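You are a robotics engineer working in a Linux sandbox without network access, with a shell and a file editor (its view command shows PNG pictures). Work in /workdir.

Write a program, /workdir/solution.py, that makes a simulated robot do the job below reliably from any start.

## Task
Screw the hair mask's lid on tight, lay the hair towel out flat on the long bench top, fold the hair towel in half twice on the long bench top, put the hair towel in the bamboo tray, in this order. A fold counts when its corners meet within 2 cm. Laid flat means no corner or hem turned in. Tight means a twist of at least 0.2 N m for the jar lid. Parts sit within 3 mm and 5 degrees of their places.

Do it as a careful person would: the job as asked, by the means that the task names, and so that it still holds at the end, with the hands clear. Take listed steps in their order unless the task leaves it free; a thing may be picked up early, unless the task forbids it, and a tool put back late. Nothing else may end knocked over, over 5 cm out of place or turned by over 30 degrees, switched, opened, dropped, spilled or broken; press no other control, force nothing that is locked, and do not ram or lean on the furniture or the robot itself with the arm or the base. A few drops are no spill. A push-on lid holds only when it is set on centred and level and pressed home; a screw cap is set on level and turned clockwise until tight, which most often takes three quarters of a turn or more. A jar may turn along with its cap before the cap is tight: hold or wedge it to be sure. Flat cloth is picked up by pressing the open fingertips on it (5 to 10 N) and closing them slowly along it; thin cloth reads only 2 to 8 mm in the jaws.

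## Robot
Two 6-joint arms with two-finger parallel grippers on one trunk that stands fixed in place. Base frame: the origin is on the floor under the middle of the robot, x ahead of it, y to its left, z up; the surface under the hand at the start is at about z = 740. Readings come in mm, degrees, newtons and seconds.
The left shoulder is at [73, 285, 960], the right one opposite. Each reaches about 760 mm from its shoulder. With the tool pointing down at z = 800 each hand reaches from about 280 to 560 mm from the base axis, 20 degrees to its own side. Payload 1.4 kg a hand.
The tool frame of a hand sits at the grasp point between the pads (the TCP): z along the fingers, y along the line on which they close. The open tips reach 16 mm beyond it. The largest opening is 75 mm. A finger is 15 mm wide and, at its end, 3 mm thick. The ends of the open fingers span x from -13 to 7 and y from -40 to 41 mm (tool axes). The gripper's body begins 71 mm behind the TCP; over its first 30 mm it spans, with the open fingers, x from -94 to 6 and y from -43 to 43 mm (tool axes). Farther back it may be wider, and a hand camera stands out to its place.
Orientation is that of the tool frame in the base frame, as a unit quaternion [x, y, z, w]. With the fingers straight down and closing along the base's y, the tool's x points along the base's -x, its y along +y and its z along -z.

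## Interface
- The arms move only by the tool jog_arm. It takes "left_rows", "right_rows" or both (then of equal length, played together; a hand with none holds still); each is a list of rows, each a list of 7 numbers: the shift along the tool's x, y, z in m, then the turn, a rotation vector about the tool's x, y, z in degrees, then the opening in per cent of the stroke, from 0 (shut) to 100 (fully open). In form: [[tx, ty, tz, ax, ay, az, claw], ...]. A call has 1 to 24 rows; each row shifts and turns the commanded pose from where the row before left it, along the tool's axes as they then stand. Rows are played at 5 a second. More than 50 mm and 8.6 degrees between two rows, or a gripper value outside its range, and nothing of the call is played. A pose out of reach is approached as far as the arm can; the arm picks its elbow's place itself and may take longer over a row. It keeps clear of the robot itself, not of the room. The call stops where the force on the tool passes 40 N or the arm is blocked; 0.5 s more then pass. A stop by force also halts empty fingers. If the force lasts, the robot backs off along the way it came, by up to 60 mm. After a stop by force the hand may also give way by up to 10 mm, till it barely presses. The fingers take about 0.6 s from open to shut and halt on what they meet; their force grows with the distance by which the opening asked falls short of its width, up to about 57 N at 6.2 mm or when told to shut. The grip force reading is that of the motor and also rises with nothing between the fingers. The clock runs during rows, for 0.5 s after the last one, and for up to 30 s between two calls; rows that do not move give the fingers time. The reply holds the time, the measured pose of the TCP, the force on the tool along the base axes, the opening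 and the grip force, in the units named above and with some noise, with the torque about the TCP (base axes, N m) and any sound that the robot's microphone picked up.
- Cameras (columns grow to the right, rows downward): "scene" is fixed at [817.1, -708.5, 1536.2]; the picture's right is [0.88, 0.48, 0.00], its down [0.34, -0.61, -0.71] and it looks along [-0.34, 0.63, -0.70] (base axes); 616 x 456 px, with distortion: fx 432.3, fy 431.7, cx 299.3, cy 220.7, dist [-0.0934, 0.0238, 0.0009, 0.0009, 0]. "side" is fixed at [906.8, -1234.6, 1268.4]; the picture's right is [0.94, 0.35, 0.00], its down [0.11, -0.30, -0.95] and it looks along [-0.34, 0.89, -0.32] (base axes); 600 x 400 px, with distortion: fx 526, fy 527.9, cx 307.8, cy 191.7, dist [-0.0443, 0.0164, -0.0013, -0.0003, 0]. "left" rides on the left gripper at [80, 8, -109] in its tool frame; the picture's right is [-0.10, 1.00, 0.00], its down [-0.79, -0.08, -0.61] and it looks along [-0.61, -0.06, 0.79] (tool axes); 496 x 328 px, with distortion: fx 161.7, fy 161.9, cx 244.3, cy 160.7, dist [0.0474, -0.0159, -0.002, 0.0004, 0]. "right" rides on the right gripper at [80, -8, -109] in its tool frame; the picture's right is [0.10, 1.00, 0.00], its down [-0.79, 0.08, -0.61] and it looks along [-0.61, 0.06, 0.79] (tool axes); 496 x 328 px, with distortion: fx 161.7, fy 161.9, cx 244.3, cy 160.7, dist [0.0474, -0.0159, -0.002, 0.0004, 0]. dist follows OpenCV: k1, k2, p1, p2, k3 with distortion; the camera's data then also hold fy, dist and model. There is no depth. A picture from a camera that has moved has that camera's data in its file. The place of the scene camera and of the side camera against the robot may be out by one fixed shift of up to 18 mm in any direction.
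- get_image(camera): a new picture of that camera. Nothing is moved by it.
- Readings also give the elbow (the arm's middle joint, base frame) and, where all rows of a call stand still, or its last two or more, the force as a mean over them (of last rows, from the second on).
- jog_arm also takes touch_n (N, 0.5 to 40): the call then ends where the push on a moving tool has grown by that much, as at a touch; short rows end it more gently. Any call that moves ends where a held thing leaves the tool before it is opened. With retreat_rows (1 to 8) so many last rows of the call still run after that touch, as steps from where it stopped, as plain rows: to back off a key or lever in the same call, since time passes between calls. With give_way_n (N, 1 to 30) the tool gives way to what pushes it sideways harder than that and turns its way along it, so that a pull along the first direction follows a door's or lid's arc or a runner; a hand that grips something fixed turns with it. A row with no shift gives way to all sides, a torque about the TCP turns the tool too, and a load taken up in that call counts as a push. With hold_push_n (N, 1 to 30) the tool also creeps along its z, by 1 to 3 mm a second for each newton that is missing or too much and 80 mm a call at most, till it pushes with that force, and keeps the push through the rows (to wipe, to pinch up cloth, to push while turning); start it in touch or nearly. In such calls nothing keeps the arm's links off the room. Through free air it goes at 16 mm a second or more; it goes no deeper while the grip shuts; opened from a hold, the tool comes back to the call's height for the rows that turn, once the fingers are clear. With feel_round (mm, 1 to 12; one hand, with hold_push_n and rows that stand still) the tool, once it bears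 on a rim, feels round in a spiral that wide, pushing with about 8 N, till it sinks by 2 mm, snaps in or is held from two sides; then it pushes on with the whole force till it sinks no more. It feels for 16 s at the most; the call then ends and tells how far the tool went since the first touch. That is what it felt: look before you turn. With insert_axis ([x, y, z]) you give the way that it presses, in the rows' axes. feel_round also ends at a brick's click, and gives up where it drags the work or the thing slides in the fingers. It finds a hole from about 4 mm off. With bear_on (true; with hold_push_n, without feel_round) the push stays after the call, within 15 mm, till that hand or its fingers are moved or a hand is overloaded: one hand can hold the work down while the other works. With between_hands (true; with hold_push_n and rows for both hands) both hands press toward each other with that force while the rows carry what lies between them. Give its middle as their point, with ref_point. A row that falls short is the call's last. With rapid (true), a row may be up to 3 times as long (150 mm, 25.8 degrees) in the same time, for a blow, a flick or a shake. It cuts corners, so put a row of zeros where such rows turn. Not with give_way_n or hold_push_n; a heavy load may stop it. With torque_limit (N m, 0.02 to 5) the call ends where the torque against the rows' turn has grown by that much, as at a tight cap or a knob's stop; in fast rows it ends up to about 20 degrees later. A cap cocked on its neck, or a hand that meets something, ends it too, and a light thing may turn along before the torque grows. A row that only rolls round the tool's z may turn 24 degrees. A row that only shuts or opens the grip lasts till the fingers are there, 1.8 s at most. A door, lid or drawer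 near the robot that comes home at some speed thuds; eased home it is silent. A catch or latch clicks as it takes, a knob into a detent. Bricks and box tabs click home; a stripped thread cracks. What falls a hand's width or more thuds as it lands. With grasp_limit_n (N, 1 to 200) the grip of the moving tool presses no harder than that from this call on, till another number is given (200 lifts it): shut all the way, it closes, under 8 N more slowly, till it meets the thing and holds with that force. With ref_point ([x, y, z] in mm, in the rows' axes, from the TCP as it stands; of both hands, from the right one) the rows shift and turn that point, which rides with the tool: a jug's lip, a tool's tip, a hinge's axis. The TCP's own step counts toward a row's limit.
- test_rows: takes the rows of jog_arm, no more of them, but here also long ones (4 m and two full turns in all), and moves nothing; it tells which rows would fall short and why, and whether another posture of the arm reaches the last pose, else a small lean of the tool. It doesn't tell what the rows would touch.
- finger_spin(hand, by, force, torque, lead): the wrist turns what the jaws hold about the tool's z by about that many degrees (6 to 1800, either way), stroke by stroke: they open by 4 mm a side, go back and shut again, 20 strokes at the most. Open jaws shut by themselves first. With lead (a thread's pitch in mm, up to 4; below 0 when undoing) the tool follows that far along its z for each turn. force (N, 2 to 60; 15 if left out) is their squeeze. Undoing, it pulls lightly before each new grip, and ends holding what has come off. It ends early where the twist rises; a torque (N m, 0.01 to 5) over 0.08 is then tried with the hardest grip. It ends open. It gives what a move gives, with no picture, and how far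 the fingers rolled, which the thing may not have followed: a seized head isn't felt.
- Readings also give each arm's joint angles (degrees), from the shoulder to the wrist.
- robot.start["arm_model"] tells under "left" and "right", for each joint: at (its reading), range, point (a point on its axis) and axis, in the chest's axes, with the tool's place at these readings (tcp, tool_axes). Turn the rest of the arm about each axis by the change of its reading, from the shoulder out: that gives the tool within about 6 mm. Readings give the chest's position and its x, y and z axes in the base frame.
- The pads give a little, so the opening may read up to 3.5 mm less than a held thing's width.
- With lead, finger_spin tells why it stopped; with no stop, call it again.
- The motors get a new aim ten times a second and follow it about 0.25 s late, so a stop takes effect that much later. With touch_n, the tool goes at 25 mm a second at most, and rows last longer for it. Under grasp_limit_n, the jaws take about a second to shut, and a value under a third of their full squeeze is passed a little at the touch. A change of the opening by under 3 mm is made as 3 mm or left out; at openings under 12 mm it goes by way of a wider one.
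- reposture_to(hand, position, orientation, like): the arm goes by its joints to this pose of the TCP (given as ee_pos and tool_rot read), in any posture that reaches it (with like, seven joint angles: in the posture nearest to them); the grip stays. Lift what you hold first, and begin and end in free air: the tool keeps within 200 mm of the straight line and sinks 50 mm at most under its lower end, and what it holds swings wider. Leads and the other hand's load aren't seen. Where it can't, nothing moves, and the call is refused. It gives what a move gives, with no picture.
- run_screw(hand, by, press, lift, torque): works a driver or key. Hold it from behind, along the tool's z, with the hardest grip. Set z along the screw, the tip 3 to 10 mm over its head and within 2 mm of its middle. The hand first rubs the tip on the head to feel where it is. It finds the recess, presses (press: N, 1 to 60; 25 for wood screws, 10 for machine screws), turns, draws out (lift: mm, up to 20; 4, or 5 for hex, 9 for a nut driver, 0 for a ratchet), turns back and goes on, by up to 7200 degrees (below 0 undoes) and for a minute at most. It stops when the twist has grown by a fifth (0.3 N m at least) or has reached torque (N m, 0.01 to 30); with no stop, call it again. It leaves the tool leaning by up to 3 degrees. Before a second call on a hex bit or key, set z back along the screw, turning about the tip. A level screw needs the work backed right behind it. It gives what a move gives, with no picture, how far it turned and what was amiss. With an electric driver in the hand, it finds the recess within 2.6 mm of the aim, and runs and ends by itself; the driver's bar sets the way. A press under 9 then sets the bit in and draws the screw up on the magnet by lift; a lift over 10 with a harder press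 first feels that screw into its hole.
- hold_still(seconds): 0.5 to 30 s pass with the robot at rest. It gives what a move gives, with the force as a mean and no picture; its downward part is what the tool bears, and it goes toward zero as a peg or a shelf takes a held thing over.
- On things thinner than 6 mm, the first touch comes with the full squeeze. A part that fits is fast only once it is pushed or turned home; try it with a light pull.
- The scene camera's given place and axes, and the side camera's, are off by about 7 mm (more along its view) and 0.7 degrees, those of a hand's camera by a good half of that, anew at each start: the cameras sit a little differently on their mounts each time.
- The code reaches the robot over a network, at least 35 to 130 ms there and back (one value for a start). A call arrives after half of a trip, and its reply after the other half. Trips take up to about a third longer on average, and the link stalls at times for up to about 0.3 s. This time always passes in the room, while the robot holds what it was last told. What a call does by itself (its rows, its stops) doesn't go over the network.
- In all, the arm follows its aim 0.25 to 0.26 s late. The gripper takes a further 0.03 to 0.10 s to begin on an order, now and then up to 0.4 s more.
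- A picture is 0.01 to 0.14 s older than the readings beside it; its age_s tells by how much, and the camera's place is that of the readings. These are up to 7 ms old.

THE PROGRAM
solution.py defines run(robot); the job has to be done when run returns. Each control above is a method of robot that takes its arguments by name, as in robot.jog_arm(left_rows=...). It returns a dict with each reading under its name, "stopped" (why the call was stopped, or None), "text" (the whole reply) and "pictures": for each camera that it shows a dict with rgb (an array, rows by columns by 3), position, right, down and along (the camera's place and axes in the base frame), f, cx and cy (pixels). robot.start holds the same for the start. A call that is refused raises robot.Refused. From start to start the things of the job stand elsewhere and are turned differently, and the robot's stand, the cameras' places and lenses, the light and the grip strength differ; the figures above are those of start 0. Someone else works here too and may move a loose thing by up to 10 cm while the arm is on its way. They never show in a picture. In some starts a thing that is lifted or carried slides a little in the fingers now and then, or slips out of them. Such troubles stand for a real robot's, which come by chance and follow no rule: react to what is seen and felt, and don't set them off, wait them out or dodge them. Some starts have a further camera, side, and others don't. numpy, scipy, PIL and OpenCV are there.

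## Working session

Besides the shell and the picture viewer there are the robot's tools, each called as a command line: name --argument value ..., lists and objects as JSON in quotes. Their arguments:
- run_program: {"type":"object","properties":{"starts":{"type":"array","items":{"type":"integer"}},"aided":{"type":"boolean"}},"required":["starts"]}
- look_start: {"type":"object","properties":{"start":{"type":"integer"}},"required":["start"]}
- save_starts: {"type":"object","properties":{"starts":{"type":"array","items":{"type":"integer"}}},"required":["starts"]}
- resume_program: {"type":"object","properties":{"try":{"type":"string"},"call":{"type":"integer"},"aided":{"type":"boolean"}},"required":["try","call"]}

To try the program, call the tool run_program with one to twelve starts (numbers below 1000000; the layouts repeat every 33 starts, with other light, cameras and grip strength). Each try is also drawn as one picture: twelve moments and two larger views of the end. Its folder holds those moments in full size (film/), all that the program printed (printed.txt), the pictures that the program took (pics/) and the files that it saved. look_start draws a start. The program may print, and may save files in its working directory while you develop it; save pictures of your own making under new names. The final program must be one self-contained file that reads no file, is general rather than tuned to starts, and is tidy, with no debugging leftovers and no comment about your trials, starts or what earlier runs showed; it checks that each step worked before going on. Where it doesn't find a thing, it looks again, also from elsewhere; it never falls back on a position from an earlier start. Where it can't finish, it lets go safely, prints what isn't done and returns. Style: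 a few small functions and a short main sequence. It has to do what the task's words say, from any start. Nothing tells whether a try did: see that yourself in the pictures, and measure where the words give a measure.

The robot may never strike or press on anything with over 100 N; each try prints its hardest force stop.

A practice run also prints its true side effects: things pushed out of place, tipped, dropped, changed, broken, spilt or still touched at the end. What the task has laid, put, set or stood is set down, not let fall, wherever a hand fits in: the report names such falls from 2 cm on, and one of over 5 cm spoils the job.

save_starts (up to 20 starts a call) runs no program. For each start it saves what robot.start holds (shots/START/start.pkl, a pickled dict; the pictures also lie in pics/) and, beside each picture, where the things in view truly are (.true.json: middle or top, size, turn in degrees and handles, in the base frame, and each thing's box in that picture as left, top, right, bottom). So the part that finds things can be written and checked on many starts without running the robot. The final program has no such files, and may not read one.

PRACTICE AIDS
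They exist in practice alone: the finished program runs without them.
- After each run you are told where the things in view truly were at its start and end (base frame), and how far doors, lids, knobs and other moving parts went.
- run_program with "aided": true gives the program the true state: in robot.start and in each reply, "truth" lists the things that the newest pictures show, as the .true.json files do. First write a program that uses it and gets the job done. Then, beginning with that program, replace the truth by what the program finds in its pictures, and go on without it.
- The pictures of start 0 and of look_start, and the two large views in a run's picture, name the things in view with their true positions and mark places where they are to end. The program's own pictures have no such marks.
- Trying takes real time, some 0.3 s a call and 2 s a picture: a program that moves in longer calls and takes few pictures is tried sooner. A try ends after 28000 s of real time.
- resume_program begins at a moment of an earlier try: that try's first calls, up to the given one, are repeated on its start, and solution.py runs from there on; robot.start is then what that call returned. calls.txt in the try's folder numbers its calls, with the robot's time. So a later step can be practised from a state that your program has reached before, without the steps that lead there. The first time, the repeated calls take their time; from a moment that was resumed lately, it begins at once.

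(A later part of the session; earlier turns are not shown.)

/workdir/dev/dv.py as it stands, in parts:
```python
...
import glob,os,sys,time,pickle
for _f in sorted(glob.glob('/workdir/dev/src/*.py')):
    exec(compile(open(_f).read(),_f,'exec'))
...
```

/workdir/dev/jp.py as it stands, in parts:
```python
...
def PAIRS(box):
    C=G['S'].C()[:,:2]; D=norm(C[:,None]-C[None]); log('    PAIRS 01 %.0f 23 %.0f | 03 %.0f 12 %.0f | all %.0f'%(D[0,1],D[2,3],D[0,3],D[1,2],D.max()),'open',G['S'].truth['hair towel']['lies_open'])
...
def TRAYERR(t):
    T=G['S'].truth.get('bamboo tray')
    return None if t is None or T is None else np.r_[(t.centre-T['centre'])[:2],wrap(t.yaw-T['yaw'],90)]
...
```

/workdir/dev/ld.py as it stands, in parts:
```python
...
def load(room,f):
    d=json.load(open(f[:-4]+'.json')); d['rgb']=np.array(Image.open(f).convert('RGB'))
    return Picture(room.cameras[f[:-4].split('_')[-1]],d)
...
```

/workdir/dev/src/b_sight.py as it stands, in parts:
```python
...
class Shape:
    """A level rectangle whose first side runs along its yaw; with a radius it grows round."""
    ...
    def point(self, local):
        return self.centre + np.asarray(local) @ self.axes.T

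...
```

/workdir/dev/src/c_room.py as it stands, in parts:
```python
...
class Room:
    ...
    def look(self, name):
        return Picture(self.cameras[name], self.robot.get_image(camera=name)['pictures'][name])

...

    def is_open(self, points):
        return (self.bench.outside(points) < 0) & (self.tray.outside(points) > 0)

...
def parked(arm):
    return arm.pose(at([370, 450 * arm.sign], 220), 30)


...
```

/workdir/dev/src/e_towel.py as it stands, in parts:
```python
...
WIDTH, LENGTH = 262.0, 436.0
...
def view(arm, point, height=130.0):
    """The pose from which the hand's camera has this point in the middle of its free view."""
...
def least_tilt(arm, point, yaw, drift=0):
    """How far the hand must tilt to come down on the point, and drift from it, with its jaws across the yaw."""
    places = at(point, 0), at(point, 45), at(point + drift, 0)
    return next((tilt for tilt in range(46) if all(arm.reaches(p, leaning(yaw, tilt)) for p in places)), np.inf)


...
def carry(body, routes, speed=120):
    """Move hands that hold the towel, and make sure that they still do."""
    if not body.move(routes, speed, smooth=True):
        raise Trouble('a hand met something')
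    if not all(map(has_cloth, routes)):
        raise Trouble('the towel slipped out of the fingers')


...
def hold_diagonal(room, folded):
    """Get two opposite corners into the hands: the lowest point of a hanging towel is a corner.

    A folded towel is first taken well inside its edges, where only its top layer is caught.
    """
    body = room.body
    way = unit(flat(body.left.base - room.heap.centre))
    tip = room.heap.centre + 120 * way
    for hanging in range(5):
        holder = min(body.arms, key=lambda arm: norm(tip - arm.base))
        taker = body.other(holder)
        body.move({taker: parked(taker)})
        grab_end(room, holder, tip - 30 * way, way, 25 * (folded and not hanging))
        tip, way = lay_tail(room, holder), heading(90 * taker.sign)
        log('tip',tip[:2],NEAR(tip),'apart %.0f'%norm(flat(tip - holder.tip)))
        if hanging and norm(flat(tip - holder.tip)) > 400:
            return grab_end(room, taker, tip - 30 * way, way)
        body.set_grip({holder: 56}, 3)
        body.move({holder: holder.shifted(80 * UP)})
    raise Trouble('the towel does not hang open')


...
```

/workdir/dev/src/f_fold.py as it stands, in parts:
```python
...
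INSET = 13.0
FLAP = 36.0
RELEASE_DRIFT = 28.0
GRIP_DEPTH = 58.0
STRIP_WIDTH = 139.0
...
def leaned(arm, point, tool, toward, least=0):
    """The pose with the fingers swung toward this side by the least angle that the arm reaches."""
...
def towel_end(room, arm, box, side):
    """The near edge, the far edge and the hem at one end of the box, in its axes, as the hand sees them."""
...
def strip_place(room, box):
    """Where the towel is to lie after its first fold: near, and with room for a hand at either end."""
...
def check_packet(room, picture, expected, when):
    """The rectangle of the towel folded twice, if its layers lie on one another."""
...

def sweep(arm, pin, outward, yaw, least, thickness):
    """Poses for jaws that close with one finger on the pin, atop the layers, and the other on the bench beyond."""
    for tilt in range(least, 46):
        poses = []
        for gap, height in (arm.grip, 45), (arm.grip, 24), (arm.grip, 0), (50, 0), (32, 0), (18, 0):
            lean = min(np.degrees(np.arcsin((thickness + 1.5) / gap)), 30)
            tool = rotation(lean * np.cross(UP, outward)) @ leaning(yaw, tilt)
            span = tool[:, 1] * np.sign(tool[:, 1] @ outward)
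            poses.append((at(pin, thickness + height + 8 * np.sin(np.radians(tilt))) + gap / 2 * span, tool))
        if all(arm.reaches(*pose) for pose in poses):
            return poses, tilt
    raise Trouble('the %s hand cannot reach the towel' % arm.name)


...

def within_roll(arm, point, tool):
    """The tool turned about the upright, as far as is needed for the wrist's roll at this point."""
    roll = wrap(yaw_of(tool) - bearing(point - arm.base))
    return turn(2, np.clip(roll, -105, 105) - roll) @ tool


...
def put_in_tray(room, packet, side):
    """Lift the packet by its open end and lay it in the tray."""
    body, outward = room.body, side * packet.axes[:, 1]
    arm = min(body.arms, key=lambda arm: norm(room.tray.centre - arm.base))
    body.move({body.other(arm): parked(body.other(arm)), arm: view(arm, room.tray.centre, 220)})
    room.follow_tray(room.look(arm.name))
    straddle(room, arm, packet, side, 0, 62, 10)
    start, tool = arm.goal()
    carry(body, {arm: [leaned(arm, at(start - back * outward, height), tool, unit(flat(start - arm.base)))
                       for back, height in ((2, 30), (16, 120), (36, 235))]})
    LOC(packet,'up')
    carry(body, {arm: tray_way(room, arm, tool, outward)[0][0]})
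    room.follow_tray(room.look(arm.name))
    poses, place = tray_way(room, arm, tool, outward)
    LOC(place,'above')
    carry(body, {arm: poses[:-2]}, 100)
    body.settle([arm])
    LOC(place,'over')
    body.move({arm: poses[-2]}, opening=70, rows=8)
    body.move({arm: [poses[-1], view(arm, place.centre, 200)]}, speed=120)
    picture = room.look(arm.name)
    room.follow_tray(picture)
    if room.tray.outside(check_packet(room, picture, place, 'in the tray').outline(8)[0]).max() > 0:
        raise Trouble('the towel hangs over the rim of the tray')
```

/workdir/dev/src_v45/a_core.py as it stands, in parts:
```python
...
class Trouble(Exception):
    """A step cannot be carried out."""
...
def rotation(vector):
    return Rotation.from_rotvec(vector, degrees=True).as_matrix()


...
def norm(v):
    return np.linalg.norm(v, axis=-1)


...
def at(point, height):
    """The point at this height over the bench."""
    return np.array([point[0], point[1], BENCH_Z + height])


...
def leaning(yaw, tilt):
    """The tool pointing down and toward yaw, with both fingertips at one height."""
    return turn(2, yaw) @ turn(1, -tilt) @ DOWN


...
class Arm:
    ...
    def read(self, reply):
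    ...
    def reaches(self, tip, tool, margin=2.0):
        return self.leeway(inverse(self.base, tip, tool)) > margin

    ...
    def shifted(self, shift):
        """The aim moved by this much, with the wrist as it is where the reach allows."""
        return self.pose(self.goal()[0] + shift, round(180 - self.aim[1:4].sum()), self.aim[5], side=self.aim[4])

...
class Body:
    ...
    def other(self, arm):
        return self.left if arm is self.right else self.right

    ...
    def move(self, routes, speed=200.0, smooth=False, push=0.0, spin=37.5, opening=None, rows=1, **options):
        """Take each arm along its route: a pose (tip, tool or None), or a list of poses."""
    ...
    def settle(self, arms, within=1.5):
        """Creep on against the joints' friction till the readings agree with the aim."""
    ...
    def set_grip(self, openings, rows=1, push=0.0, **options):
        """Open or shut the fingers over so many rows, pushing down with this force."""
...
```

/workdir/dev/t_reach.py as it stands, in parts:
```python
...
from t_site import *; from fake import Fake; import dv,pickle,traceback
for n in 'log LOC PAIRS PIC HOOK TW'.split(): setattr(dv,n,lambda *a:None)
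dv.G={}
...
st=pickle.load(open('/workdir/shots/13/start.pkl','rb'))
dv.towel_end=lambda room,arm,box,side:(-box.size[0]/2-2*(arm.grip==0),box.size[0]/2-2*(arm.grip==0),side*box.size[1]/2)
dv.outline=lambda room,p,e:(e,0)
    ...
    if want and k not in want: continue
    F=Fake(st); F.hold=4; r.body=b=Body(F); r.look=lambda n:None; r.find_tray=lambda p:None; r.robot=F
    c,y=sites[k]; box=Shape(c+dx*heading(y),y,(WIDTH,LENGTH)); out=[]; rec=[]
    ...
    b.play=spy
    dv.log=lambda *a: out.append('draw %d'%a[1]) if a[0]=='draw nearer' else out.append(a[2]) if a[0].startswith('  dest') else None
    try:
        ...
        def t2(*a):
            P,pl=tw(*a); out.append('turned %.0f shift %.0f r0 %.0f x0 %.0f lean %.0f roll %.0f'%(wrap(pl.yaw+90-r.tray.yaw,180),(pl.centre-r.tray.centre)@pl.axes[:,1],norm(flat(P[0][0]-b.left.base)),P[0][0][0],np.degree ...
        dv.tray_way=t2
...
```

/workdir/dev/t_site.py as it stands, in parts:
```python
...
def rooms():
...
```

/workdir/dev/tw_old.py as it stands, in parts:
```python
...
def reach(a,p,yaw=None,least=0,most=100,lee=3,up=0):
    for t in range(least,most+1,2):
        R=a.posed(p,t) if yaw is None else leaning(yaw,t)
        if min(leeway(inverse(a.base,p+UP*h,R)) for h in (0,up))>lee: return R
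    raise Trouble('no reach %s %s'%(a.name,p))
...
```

```bash
cd /workdir; export OMP_NUM_THREADS=1; cat > dev/t_lean.py <<'E'
from t_site import *; import dv,pickle
sites=pickle.load(open('/workdir/dev/cache/sites.pkl','rb'))
def tipped(yaw,tilt,toward,lean): return rotation(lean*np.cross(UP,toward))@leaning(yaw,tilt)
for k,r in rooms():
    if k not in (0,2,8,13,17,18,23,26,30): continue
    c,y=sites[k]; box=Shape(c,y,(WIDTH,LENGTH)); s=strip_place(r,box); al=s.axes[:,1]; L,R=r.body.arms; out=[]; arm=R
    st=s.point([WIDTH/4-GRIP_DEPTH,-185])
    mt=lambda u,h,l: next((t for t in range(0,61,2) if arm.reaches(at(st+u*al,h),tipped(s.yaw,t,al,l))),99)
    print(k,s.centre[:2],'%.0f'%s.yaw,'pick',[mt(0,5,-l) for l in (5,20,30,40,50)],'| release',*['D%d %s'%(D,[mt(370-D,26,l) for l in (0,30,45,60)]) for D in (0,80,160,240)],'left',[least_tilt(L,s.point([5,200-D]),s.yaw) for D in (0,80,160,240)])
E
python dev/t_lean.py
```

```text
0 [449.7 -92.4] 10 pick [0, 0, 0, 0, 2] | release D0 [12, 36, 48, 54] D80 [0, 20, 30, 40] D160 [0, 6, 16, 26] D240 [0, 0, 4, 14] left [0, 0, 9, 37]
2 [500.1 -47.6] 15 pick [4, 6, 10, 12, 16] | release D0 [26, 46, 52, 58] D80 [16, 32, 40, 44] D160 [8, 20, 26, 32] D240 [4, 12, 16, 22] left [0, 0, 12, 38]
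8 [ 430.2 -135.1] 5 pick [0, 0, 0, 0, 0] | release D0 [2, 30, 42, 52] D80 [0, 12, 24, 38] D160 [0, 0, 10, 22] D240 [0, 0, 0, 10] left [0, 0, 15, 45]
13 [ 480.9 -147.2] 15 pick [0, 4, 10, 14, 20] | release D0 [4, 22, 30, 40] D80 [0, 10, 18, 26] D160 [0, 0, 6, 14] D240 [0, 0, 0, 4] left [0, 5, 35, inf]
17 [ 411.4 -214.3] 0 pick [0, 0, 0, 0, 0] | release D0 [0, 14, 28, 42] D80 [0, 0, 12, 28] D160 [0, 0, 0, 12] D240 [0, 0, 0, 0] left [0, 11, 35, inf]
18 [ 417.1 -266.9] 0 pick [0, 0, 0, 2, 10] | release D0 [0, 4, 18, 32] D80 [0, 0, 4, 18] D160 [0, 0, 0, 4] D240 [0, 0, 0, 0] left [6, 27, inf, inf]
23 [447.3 -88.8] 10 pick [0, 0, 0, 0, 2] | release D0 [12, 38, 48, 56] D80 [0, 20, 32, 40] D160 [0, 6, 16, 26] D240 [0, 0, 6, 14] left [0, 0, 7, 35]
26 [ 434.5 -102.6] 5 pick [0, 0, 0, 0, 0] | release D0 [10, 38, 50, 58] D80 [0, 20, 32, 44] D160 [0, 6, 16, 28] D240 [0, 0, 4, 16] left [0, 0, 8, 33]
30 [ 464.7 -223.8] 15 pick [0, 6, 12, 20, 28] | release D0 [0, 4, 14, 24] D80 [0, 0, 2, 12] D160 [0, 0, 0, 2] D240 [0, 0, 0, 0] left [0, 24, inf, inf]
```

```bash
cd /workdir; cat > dev/ed.py <<'E'
def sub(p,a,b,cnt=1):
    s=open(p).read(); assert a in s,(p,a[:50]); open(p,'w').write(s.replace(a,b) if cnt==0 else s.replace(a,b,cnt))
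def between(p,a,z,b):
    s=open(p).read(); i=s.index(a); j=s.index(z,i) if z else len(s); open(p,'w').write(s[:i]+b+s[j:])
A,B,C,D,E,F,G=['/workdir/dev/src/'+n for n in('a_core.py','b_sight.py','c_room.py','d_jar.py','e_towel.py','f_fold.py','g_main.py')]
E
cd dev; python - <<'E'
from ed import *
between(F,'def sweep(','def within_roll','''def tipped(box, tilt, lean):
    """The tool with its jaws along the box, and its top leaning toward the box's left end."""
    return rotation(-lean * box.axes[:, 0]) @ leaning(box.yaw, tilt)


def sweep(arm, box, side, pin, least, thickness, most):
    """Poses for jaws that close with one finger on the pin, atop the layers, and the other on the bench beyond."""
    for tilt in range(least, 46):
        poses = []
        for gap, height in (arm.grip, 45), (arm.grip, 24), (arm.grip, 0), (50, 0), (32, 0), (18, 0), (thickness + 4, 0):
            tool = tipped(box, tilt, side * min(np.degrees(np.arcsin((thickness + 1.5) / gap)), most))
            poses.append((at(pin, thickness + height + 8 * np.sin(np.radians(tilt))) + side * gap / 2 * tool[:, 1], tool))
        if all(arm.reaches(*pose) for pose in poses):
            return poses, tilt
    raise Trouble('the %s hand cannot reach the towel' % arm.name)


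def straddle(room, arm, box, side, least, depth, thickness, most):
    """Grip all the layers at one end of the box: one finger pins them while the other sweeps their hems up.

    Returns the hand's tilt, which is the least one or more, and its distance from the far edge.
    """
    body, outward = room.body, side * box.axes[:, 1]
    end = box.point([box.size[0] / 2 - GRIP_DEPTH, side * box.size[1] / 2])
    arm.grip = min(depth + 18, 75)
    for _ in range(4):
        tilt = sweep(arm, box, side, end - depth * outward, least, thickness, most)[1]
        body.move({arm: arm.pose(at(end - 10 * outward - 35 * box.axes[:, 0], 75), tilt, yaw=box.yaw)})
        near, far, hem = towel_end(room, arm, box, side)
        last, end = end, box.point([far - GRIP_DEPTH, hem])
        log('  end',arm.name,'%.0f %.0f hem %.0f'%(near,far,hem))
        if norm(end - last) < 25:
            break
    poses, tilt = sweep(arm, box, side, end - depth * outward, least, thickness, most)
    body.move({arm: poses[:2]}, speed=120)
    body.settle([arm], 2.0)
    body.move({arm: poses[2]}, speed=25, push=6)
    LOC(box,'down')
    inside = far - (arm.tip - box.centre) @ box.axes[:, 0]
    for pose, opening in zip(poses[3:], (50, 32, 18, thickness + 8)):
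        body.move({arm: pose}, push=6, opening=opening, rows=4)
    body.set_grip({arm: 0}, 3, 5)
    LOC(box,'straddled')
    return tilt, inside


def fold_plan(room, strip, side):
    """The hand for the second fold, its tilt, and how far it first drags the strip to get the other end in reach."""
    def place(along, height):
        return at(strip.point([WIDTH / 4 - GRIP_DEPTH, side * along]), height)

    carrier, plans = room.nearest(room.tray.centre), []
    for arm, drag in itertools.product(room.body.arms, range(0, 161, 20)):
        stops = (-185, 5, -PICK_LEAN), (-185 - drag, 45, 0), (200 - drag, 22, LAY_LEAN)
        tilt = next((tilt for tilt in range(41) if all(
            arm.reaches(place(along, height), tipped(strip, tilt, side * lean)) for along, height, lean in stops)), np.inf)
        plans.append((tilt + least_tilt(carrier, place(190 - drag, 0), strip.yaw) + drag / 20, arm, tilt, drag))
    cost, *plan = min(plans, key=lambda plan: plan[0])
    if cost == np.inf:
        raise Trouble('no hand reaches both ends of the towel')
    return plan


def fold_across(room, strip, side):
    """Carry one end of the strip over onto the end on this side. Returns the packet.

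    The hand leans outward at both ends: cloth that is bent at the fingertips would have its layers shifted.
    """
    body, along = room.body, side * strip.axes[:, 1]
    arm, tilt, drag = fold_plan(room, strip, side)
    body.move({body.other(arm): parked(body.other(arm))})
    tilt, inside = straddle(room, arm, strip, -side, tilt, 42, 5, PICK_LEAN)
    log('  plan',arm.name,'tilt',tilt,'drag',drag,'inside %.0f'%inside)
    strip = Shape(strip.centre - drag * along, strip.yaw, strip.size)

    def route(goal, *stops):
        return {arm: [leaned(arm, at(goal - short * along, height), tipped(strip, tilt, side * lean), along)
                      for short, height, lean in stops]}

    goal = arm.goal()[0] + (2 * (LENGTH / 2 - FLAP) - drag) * along
    carry(body, route(goal, (364 - drag, 25, -35), (368, 45, -20), (320, 95, -15), (190, 150, 0), (140, 135, 10)))
    for stops in [(70, 95, 28)], [(18, 45, LAY_LEAN), (0, 22, LAY_LEAN)]:
        near, far, hem = towel_end(room, arm, strip, side)
        log('  dest %.0f %.0f hem %.0f'%(near,far,hem)); LOC(strip,'up')
        goal = strip.point([far - inside, hem - side * FLAP])
        carry(body, route(goal, *stops), 90)
    body.settle([arm])
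    LOC(strip,'over'); PIC(arm)
    body.set_grip({arm: 22}, 4)
    body.move({arm: (arm.goal()[0] - 60 * arm.goal()[1][:, 2], None)}, speed=80)
    LOC(strip,'risen')
    expected = Shape(strip.point([far - WIDTH / 4, hem - side * LENGTH / 4]), strip.yaw, (WIDTH / 2, LENGTH / 2))
    body.move({arm: view(arm, expected.centre, 200)})
    return check_packet(room, room.look(arm.name), expected, 'after the second fold')


''')
sub(F,"RELEASE_DRIFT = 28.0\n","PICK_LEAN, LAY_LEAN = 45, 50\n")
sub(F,"FLAP = 36.0","FLAP = 33.0")
sub(F,"straddle(room, arm, packet, side, 0, 62, 10)","straddle(room, arm, packet, side, 0, 62, 10, 30)")
sub(F,"arm = min(body.arms, key=lambda arm: norm(room.tray.centre - arm.base))","arm = room.nearest(room.tray.centre)")
sub(E,"holder = min(body.arms, key=lambda arm: norm(tip - arm.base))","holder = room.nearest(tip)")
sub(C,"    def is_open(","""    def nearest(self, point):
        return min(self.body.arms, key=lambda arm: norm(point - arm.base))

    def is_open(""")
s=open('t_reach.py').read()
s=s.replace("'log LOC PAIRS PIC HOOK TW'","'log LOC PAIRS PIC TW TRAYERR'").replace("r.find_tray=lambda p:None","r.follow_tray=lambda p:None; r.slack=9")
s=s.replace("(-box.size[0]/2-2*(arm.grip==0),box.size[0]/2-2*(arm.grip==0),side","(-box.size[0]/2-2,box.size[0]/2,side")
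s=s.replace("out.append(a[2]) if a[0].startswith('  dest')","out.append('%s t%d D%d'%(a[1][0],a[3],a[5])) if a[0].startswith('  plan')")
s=s.replace("P,pl=tw(*a); out.append","P,pl=tw(*a); 'turned' in out[-1] or out.append")
open('t_reach.py','w').write(s)
E
cd ..; export OMP_NUM_THREADS=1 OPENBLAS_NUM_THREADS=1; (python dev/t_reach.py 10 $(seq 0 16) > /tmp/r1 & python dev/t_reach.py 10 $(seq 17 32) > /tmp/r2; wait); cat /tmp/r1 /tmp/r2 | cut -c1-170
```

```text
0 yaw -10 strip [-55.  -0.] tray 76 board 33 r t29 D120 turned 0 shift 0 r0 253 x0 313 lean -12 roll -80 leeway 0.8 t 122
1 yaw -10 strip [-55.  -0.] tray 72 board 22 r t28 D100 turned 0 shift 0 r0 254 x0 312 lean -12 roll -69 leeway 0.1 t 121
2 draw 30 yaw 0 strip [-65. -20.] tray 48 board 14 r t40 D100 turned 0 shift 0 r0 303 x0 363 lean -2 roll -73 leeway 1.5 t 137
3 yaw -9 strip [-45.   0.] tray 61 board 13 r t23 D0 turned 0 shift 0 r0 270 x0 305 lean -10 roll -62 leeway 2.2 t 118
4 yaw -15 strip [-35.   0.] tray 77 board 47 r t23 D0 TROUBLE the right hand cannot reach [371. -10. 798.] in ['fold_across', 'move']
5 yaw -4 strip [-55.   0.] tray 61 board 28 r t28 D120 turned 0 shift 0 r0 258 x0 317 lean -12 roll -67 leeway 1.7 t 123
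6 yaw -15 strip [-35. -20.] tray 99 board 26 r t21 D40 turned 0 shift 0 r0 258 x0 313 lean -12 roll -69 leeway -2.8 t 119
7 yaw -10 strip [-35.  10.] tray 49 board 16 r t25 D20 turned 0 shift 0 r0 315 x0 368 lean -0 roll -72 leeway 2.0 t 118
8 yaw -10 strip [-45.  -0.] tray 70 board 35 r t31 D80 TROUBLE the right hand cannot reach [364.   4. 795.] in ['fold_across', 'move']
9 yaw -5 strip [-35.   0.] tray 48 board 15 r t27 D0 turned 0 shift 0 r0 297 x0 334 lean -4 roll -61 leeway 3.0 t 118
10 yaw 5 strip [-5.  0.] tray 74 board 11 l t8 D80 TROUBLE the left hand cannot reach [401. 465. 800.] in ['fold_across', 'move']
11 yaw -9 strip [-55.  -0.] tray 99 board 16 r t25 D80 turned 0 shift 0 r0 284 x0 341 lean -10 roll -98 leeway -0.1 t 124
12 yaw -4 strip [-55.   0.] tray 88 board 27 r t26 D40 turned 0 shift 0 r0 270 x0 329 lean -14 roll -99 leeway 1.8 t 121
13 yaw 0 strip [-55.   0.] tray 85 board 32 r t30 D40 turned 0 shift 0 r0 292 x0 352 lean -8 roll -98 leeway -0.8 t 123
14 yaw -4 strip [-55.   0.] tray 85 board 38 r t29 D120 turned 0 shift 0 r0 286 x0 341 lean -8 roll -93 leeway -0.6 t 125
15 yaw -5 strip [-45.   0.] tray 44 board 55 r t28 D80 turned 0 shift 0 r0 291 x0 346 lean -8 roll -56 leeway 2.1 t 120
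16 yaw -10 strip [-45. -10.] tray 86 board 30 r t25 D60 turned 0 shift 0 r0 267 x0 325 lean -10 roll -69 leeway 1.5 t 121
17 yaw -10 strip [-35.   0.] tray 57 board 54 r t32 D20 TROUBLE the right hand cannot reach [359. -10. 795.] in ['fold_across', 'move']
18 yaw -10 strip [-15.  -0.] tray 48 board 45 r t26 D0 TROUBLE the right hand cannot reach [375. -41. 797.] in ['fold_across', 'move']
19 yaw -9 strip [-55.  -0.] tray 90 board 34 r t27 D80 turned 0 shift 0 r0 290 x0 349 lean -6 roll -88 leeway 1.5 t 121
20 draw 5 yaw 0 strip [-55.  -0.] tray 80 board 31 r t26 D80 turned 0 shift 0 r0 332 x0 391 lean 2 roll -94 leeway -0.7 t 137
21 yaw -9 strip [-55.  -0.] tray 89 board 28 r t29 D100 turned 0 shift 0 r0 241 x0 295 lean -16 roll -95 leeway 1.8 t 123
22 yaw -15 strip [-35.  10.] tray 65 board 16 r t26 D0 TROUBLE the right hand cannot reach [368. -15. 797.] in ['fold_across', 'move']
23 yaw -5 strip [-45.   0.] tray 74 board 54 r t27 D120 turned 0 shift 0 r0 255 x0 314 lean -12 roll -80 leeway 2.1 t 123
24 yaw -15 strip [-55.  -0.] tray 90 board 19 r t28 D40 turned 0 shift 0 r0 284 x0 341 lean -8 roll -75 leeway -3.1 t 119
25 yaw -15 strip [-55.   0.] tray 84 board 39 r t27 D60 TROUBLE the right hand cannot reach [367. -15. 796.] in ['fold_across', 'move']
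26 yaw -10 strip [-55.  -0.] tray 97 board 16 r t30 D120 TROUBLE the right hand cannot reach [372.  -3. 795.] in ['fold_across', 'move']
27 yaw -10 strip [-45. -10.] tray 79 board 28 r t33 D20 TROUBLE the right hand cannot reach [356.  -8. 794.] in ['fold_across', 'move']
28 yaw -5 strip [-55.  -0.] tray 73 board 32 r t32 D80 turned 0 shift 0 r0 237 x0 294 lean -18 roll -97 leeway 1.7 t 115
29 yaw -15 strip [-45.   0.] tray 57 board 23 r t31 D60 TROUBLE the right hand cannot reach [370.   0. 795.] in ['fold_across', 'move']
30 yaw -15 strip [-35. -10.] tray 88 board 47 r t22 D0 turned 0 shift 0 r0 305 x0 348 lean -4 roll -56 leeway -1.9 t 118
31 yaw -9 strip [-55.  -0.] tray 94 board 29 r t27 D120 turned 0 shift 0 r0 294 x0 345 lean -10 roll -100 leeway 2.2 t 123
32 yaw -10 strip [-55.  -0.] tray 86 board 42 r t29 D80 turned 0 shift 0 r0 283 x0 343 lean -10 roll -94 leeway 0.3 t 121
```

```bash
cd /workdir; ls; ls dev dev/src; wc -l dev/src/*.py; cat dev/src/a_core.py
```

```text
dev
pics
runs
sheet.py
shots
solution.py
start0
dev:
__pycache__
cache
cal.py
cam.py
dry.py
dv.py
ed.py
fake.py
fit0.py
fit1.py
job_jar.py
job_towel.py
jp.py
ld.py
lg.sh
lib0.py
lidfit.py
mp.py
ms.py
pl.py
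ps.py
src
src_v45
stiff.py
t.py
t_cal2.py
t_dry.py
t_dry2.py
t_extra.py
t_find.py
t_lay.py
t_lean.py
t_mask.py
t_mid.py
t_ortho.py
t_reach.py
t_sheets.py
t_site.py
t_strip.py
t_truthfit.py
t_votes.py
tips.py
tmp.py
tw.py
tw_old.py

dev/src:
a_core.py
b_sight.py
c_room.py
d_jar.py
e_towel.py
f_fold.py
g_main.py
  338 dev/src/a_core.py
  343 dev/src/b_sight.py
  114 dev/src/c_room.py
  256 dev/src/d_jar.py
  385 dev/src/e_towel.py
  304 dev/src/f_fold.py
   39 dev/src/g_main.py
 1779 total
"""Screw the hair mask's lid on, lay the towel flat, fold it twice and put it in the tray.

Lengths are in mm and angles in degrees, in the robot's base frame.
"""
import itertools
import re

import cv2
import numpy as np
from scipy.ndimage import map_coordinates
from scipy.optimize import least_squares
from scipy.spatial.transform import Rotation

BENCH_Z = 740.0
UP = np.array([0.0, 0.0, 1.0])


class Trouble(Exception):
    """A step cannot be carried out."""


# ------------------------------------------------------------------ geometry

def turn(axis, degrees):
    """Rotation matrix about the x (0), y (1) or z (2) axis."""
    c, s = np.cos(np.radians(degrees)), np.sin(np.radians(degrees))
    i, j = (axis + 1) % 3, (axis + 2) % 3
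    m = np.eye(3)
    m[i, i], m[i, j], m[j, i], m[j, j] = c, -s, s, c
    return m


def rotation(vector):
    return Rotation.from_rotvec(vector, degrees=True).as_matrix()


def rotation_vector(matrix):
    return Rotation.from_matrix(matrix).as_rotvec(degrees=True)


def norm(v):
    return np.linalg.norm(v, axis=-1)


def unit(v):
    return v / np.maximum(norm(v), 1e-9)[..., None]


def bearing(v):
    return np.degrees(np.arctan2(v[1], v[0]))


def heading(degrees):
    return turn(2, degrees)[:, 0]


def wrap(degrees, period=360):
    return (degrees + period / 2) % period - period / 2


def at(point, height):
    """The point at this height over the bench."""
    return np.array([point[0], point[1], BENCH_Z + height])


def flat(v):
    return np.array([v[0], v[1], 0.0])


# ---------------------------------------------------------------- kinematics

DOWN = np.diag([-1.0, 1.0, -1.0])
SHOULDER, UPPER_ARM, FOREARM, WRIST, ELBOW_BEND = 20.0, 264.0, 252.3, 73.9, 13.76
TOOL = np.array([44.0, 0.0, 166.4])
TIP = np.array([-3.0, 0.0, 16.0])
LOW = np.array([-140, -85, 24, -86, -84, -115])
HIGH = np.array([140, 112, 168, 86, 84, 115])
STIFFNESS = np.array([80, 80, 80, 10, 10, 10])
FRICTION = np.array([0.2, 0.55, 0.35, 0.25, 0.1, 0.33])


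def wrist_turn(pitch, side, roll):
    return turn(1, -pitch) @ turn(0, side) @ turn(2, roll) @ DOWN


def chain(base, q):
    """Places and axes of the six joints, then the fingertips' place and the tool's axes."""
    plane = turn(2, q[0])
    shoulder = base + plane[:, 0] * SHOULDER
    elbow = shoulder + plane @ turn(1, q[1])[:, 2] * UPPER_ARM
    wrist = elbow + plane @ turn(1, q[1] + q[2] - ELBOW_BEND)[:, 2] * FOREARM
    link = plane @ turn(1, q[1] + q[2] + q[3] - 180)
    centre = wrist - link[:, 2] * WRIST
    tool = link @ wrist_turn(0, q[4], q[5])
    places = np.array([base, shoulder, elbow, wrist, centre, centre])
    axes = np.array([UP, plane[:, 1], plane[:, 1], plane[:, 1], link[:, 0], -tool[:, 2]])
    return places, axes, centre + tool @ (TOOL + TIP), tool


def inverse(base, tip, tool):
    """Joint angles that put the fingertips there; beyond the reach the elbow is straight."""
    centre = tip - tool @ (TOOL + TIP) - base
    swing = bearing(centre)
    local = turn(2, -swing) @ tool
    side = np.degrees(np.arcsin(np.clip(local[1, 2], -1, 1)))
    pitch = np.degrees(np.arctan2(local[0, 2], -local[2, 2]))
    roll = bearing(wrist_turn(pitch, side, 0).T @ local @ [1, 0, 0] * [1, -1, 0])
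    out = norm(centre[:2]) - SHOULDER - WRIST * np.sin(np.radians(pitch))
    up = centre[2] + WRIST * np.cos(np.radians(pitch))
    cosine = (out ** 2 + up ** 2 - UPPER_ARM ** 2 - FOREARM ** 2) / (2 * UPPER_ARM * FOREARM)
    bend = np.arccos(np.clip(cosine, -1, 1))
    lean = np.degrees(np.arctan2(out, up)
                      - np.arctan2(FOREARM * np.sin(bend), UPPER_ARM + FOREARM * np.cos(bend)))
    elbow = np.degrees(bend) + ELBOW_BEND
    return np.array([swing, lean, elbow, 180 - pitch - lean - elbow, side, roll])


def leaning(yaw, tilt):
    """The tool pointing down and toward yaw, with both fingertips at one height."""
    return turn(2, yaw) @ turn(1, -tilt) @ DOWN


def yaw_of(tool):
    return bearing(tool[:, 1]) - 90


def tilt_of(tool):
    return np.degrees(np.arccos(np.clip(-tool[2, 2], -1, 1)))


class Arm:
    """One arm. Its poses are those of the point between the fingertips, as they truly are."""

    def __init__(self, name):
        self.name = name
        self.sign = 1 if name == 'left' else -1
        self.base = np.array([60.0, 300.0 * self.sign, 960.0])
        self.offset = np.zeros(6)
        self.grip = 75.0

    def read(self, reply):
        tool = Rotation.from_quat(reply[self.name + '_tool_rot']).as_matrix()
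        self.read_pose = np.array(reply[self.name + '_ee_pos']), tool
        self.q = inverse(self.base, self.read_pose[0] + tool @ TIP, tool) + self.offset
        self.tip, self.tool = chain(self.base, self.q)[2:]
        self.gap = reply[self.name + '_finger_gap']
        self.force = np.array(reply[self.name + '_contact_force'])
        self.torque = np.array(reply[self.name + '_wrist_torque'])

    def rest(self):
        """Take the measured pose as the commanded one."""
        self.sent, self.aim, self.trim = self.read_pose, self.q, np.zeros(6)

    def goal(self):
        return chain(self.base, self.aim)[2:]

    def leeway(self, q):
        """Degrees to the nearest joint limit."""
        return min((q - self.offset - LOW).min(), (HIGH - q + self.offset).min())

    def reaches(self, tip, tool, margin=2.0):
        return self.leeway(inverse(self.base, tip, tool)) > margin

    def pose(self, tip, pitch=0, roll=0, yaw=None, lift=0, side=0):
        """The pose with the pitch nearest to the one asked that is in reach, also when lifted."""
        for tilt in sorted(range(-20, 130), key=lambda other: abs(other - pitch)):
            tool = self.posed(tip, tilt, side, roll) if yaw is None else leaning(yaw, tilt)
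            if self.reaches(tip, tool) and (not lift or self.reaches(tip + lift * UP, tool)):
                return tip, tool
        raise Trouble('the %s hand cannot reach %s' % (self.name, tip.round()))

    def shifted(self, shift):
        """The aim moved by this much, with the wrist as it is where the reach allows."""
        return self.pose(self.goal()[0] + shift, round(180 - self.aim[1:4].sum()), self.aim[5], side=self.aim[4])

    def posed(self, tip, pitch, side=0.0, roll=0.0):
        """The tool's axes for wrist angles given against the arm's own plane."""
        wrist = wrist_turn(pitch, side, roll)
        way = (tip - self.base)[:2]
        skew = np.clip((wrist @ (TOOL + TIP))[1] / norm(way), -1, 1)
        return turn(2, bearing(way) - np.degrees(np.arcsin(skew))) @ wrist

    def line(self, start, end, shares):
        """Joint angles along the straight line between two postures."""
        tips = [chain(self.base, q)[2] for q in (start, end)]
        wrists = [np.array([180 - q[1:4].sum(), q[4], q[5]]) for q in (start, end)]
        path = []
        for share in shares:
            tip = tips[0] + share * (tips[1] - tips[0])
            wrist = wrists[0] + share * (wrists[1] - wrists[0])
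            for extra in range(0, 60, 2):
                q = inverse(self.base, tip, self.posed(tip, *(wrist + [extra, 0, 0])))
                if self.leeway(q) > min(0, self.leeway(start), self.leeway(end)) - 0.5:
                    break
            else:
                q = start + share * (end - start)
            path.append(q)
        return path

    def pushing(self, q, force):
        """How far the soft joints must be told beyond q to push with this force."""
        places, axes, tip, _ = chain(self.base, q)
        torques = np.cross(axes, (tip - places) / 1000) @ force
        return np.degrees(torques / STIFFNESS)

    def row(self, q, grip):
        """The row that takes the commanded pose to these joint angles."""
        tip, tool = chain(self.base, np.clip(q - self.offset, LOW - 2, HIGH + 2))[2:]
        place, (last_place, last_tool) = tip - tool @ TIP, self.sent
        shift, spin = last_tool.T @ (place - last_place), rotation_vector(last_tool.T @ tool)
        shift, spin = shift / max(1, norm(shift) / 49.5), spin / max(1, norm(spin) / 8.5)
        self.sent = last_place + last_tool @ shift, last_tool @ rotation(spin)
        return [*map(float, shift / 1000), *map(float, spin), float(np.clip(grip / 0.75, 0, 100))]


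# -------------------------------------------------------------------- motion

class Body:
    """Both arms, moved together."""

    def __init__(self, robot):
        self.robot = robot
        self.left, self.right = self.arms = Arm('left'), Arm('right')
        self.update(robot.start)
        for arm in self.arms:
            arm.rest()
            arm.grip = arm.gap if arm.gap > 15 else 0.0

    def other(self, arm):
        return self.left if arm is self.right else self.right

    def update(self, reply):
        self.reply = reply
        for arm in self.arms:
            arm.read(reply)

    def play(self, paths, **options):
        """Run lists of (joint angles, opening), one for each arm. True if nothing stopped it."""
        first = setbacks = 0
        while first < len(next(iter(paths.values()))):
            steps = {arm: [(arm.row(*step), arm.sent) for step in path[first:first + 24]]
                     for arm, path in paths.items()}
            self.update(self.robot.jog_arm(**options, **{
                arm.name + '_rows': [row for row, _ in steps[arm]] for arm in paths}))
            why = self.reply['stopped']
            short = dict(re.findall(r'(\w+) hand out of reach[^:]*: row (\d+)', self.reply['text']))
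            if why and 'left the tool' not in why:
                for arm in paths:
                    arm.rest()
                return False
            done = 24
            if why or short:
                # Thin cloth can read as lost while it is held, so the rest is played too.
                done = int(re.search(r'row (\d+)', why).group(1) if why else min(short.values(), key=int))
                setbacks += 1
                for arm in paths:
                    arm.sent = arm.read_pose if why or arm.name in short else steps[arm][done - 1][1]
            if setbacks > 8:
                for arm in paths:
                    arm.rest()
                raise Trouble('the arms cannot follow their way')
            first += max(1, done - bool(why))
        return True

    def allows(self, arm, tip, tool):
        """Whether the arm keeps clear of the robot itself in this pose."""
        tip, tool = chain(arm.base, inverse(arm.base, tip, tool) - arm.offset)[2:]
        place, axes = arm.sent
        row = [*axes.T @ (tip - tool @ TIP - place) / 1000, *rotation_vector(axes.T @ tool), 100]
        return 'would meet' not in self.robot.test_rows(**{arm.name + '_rows': [list(map(float, row))]})['text']

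    def move(self, routes, speed=200.0, smooth=False, push=0.0, spin=37.5, opening=None, rows=1, **options):
        """Take each arm along its route: a pose (tip, tool or None), or a list of poses."""
        legs = {}
        for arm, route in routes.items():
            stops = [arm.aim]
            for tip, tool in route if isinstance(route, list) else [route]:
                tool = chain(arm.base, stops[-1])[3] if tool is None else tool
                stops.append(inverse(arm.base, tip, tool))
                if arm.leeway(stops[-1]) < -3:
                    raise Trouble('the %s hand cannot reach %s' % (arm.name, tip.round()))
            legs[arm] = list(zip(stops, stops[1:]))
        lengths = np.max([[self.rows_needed(arm, *leg, speed, spin) for leg in legs[arm]]
                          for arm in legs], axis=0) + 1e-6
        count = max(rows, int(np.ceil(lengths.sum() * (1.5 if smooth else 1))))
        times = np.arange(1, count + 1) / count
        if smooth:
            times = times ** 2 * (3 - 2 * times)
        progress = np.interp(times * lengths.sum(), np.r_[0, lengths.cumsum()],
                             np.arange(len(lengths) + 1))
        paths = {}
        for arm in legs:
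            paths[arm] = []
            grips = np.linspace(arm.grip, arm.grip if opening is None else opening, count + 1)[1:]
            for along, arm.grip in zip(progress, grips):
                leg = min(int(along), len(lengths) - 1)
                q = arm.line(*legs[arm][leg], [along - leg])[0]
                moving = abs(q - arm.aim) > 0.03
                arm.trim = np.where(moving, FRICTION * np.sign(q - arm.aim), arm.trim)
                arm.aim = q
                paths[arm].append((q + arm.trim + arm.pushing(q, -push * UP), arm.grip))
        return self.play(paths, **options)

    @staticmethod
    def rows_needed(arm, start, end, speed, spin):
        poses = [chain(arm.base, q)[2:] for q in arm.line(start, end, np.linspace(0, 1, 5))]
        angle = 4 * max(norm(rotation_vector(a[1].T @ b[1])) for a, b in zip(poses, poses[1:]))
        return 5 * max(norm(poses[-1][0] - poses[0][0]) / speed, angle / spin)

    def settle(self, arms, within=1.5):
        """Creep on against the joints' friction till the readings agree with the aim."""
        for _ in range(4):
            late = [arm for arm in arms if norm(arm.goal()[0] - arm.tip) > within]
            if not late:
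                return
            for arm in late:
                miss = arm.aim - arm.q
                held = arm.trim + miss
                loose = FRICTION * np.sign(miss) * 0.8
                fresh = np.where(held * miss > loose * miss, held, loose)
                arm.trim = np.clip(np.where(abs(miss) > 0.08, fresh, arm.trim), -1.5, 1.5)
            self.play({arm: [(arm.aim + arm.trim, arm.grip)] for arm in late})

    def set_grip(self, openings, rows=1, push=0.0, **options):
        """Open or shut the fingers over so many rows, pushing down with this force."""
        paths = {}
        for arm, opening in openings.items():
            q = arm.aim + arm.trim + arm.pushing(arm.aim, -push * UP)
            paths[arm] = [(q, g) for g in np.linspace(arm.grip, opening, rows + 1)[1:]]
            arm.grip = opening
        return self.play(paths, **options)

    def press(self, arms, force):
        """Bear down with this force, without any other motion."""
        self.set_grip({arm: arm.grip for arm in arms}, 2, force)

    def wait(self, seconds):
        self.update(self.robot.hold_still(seconds=seconds))
```

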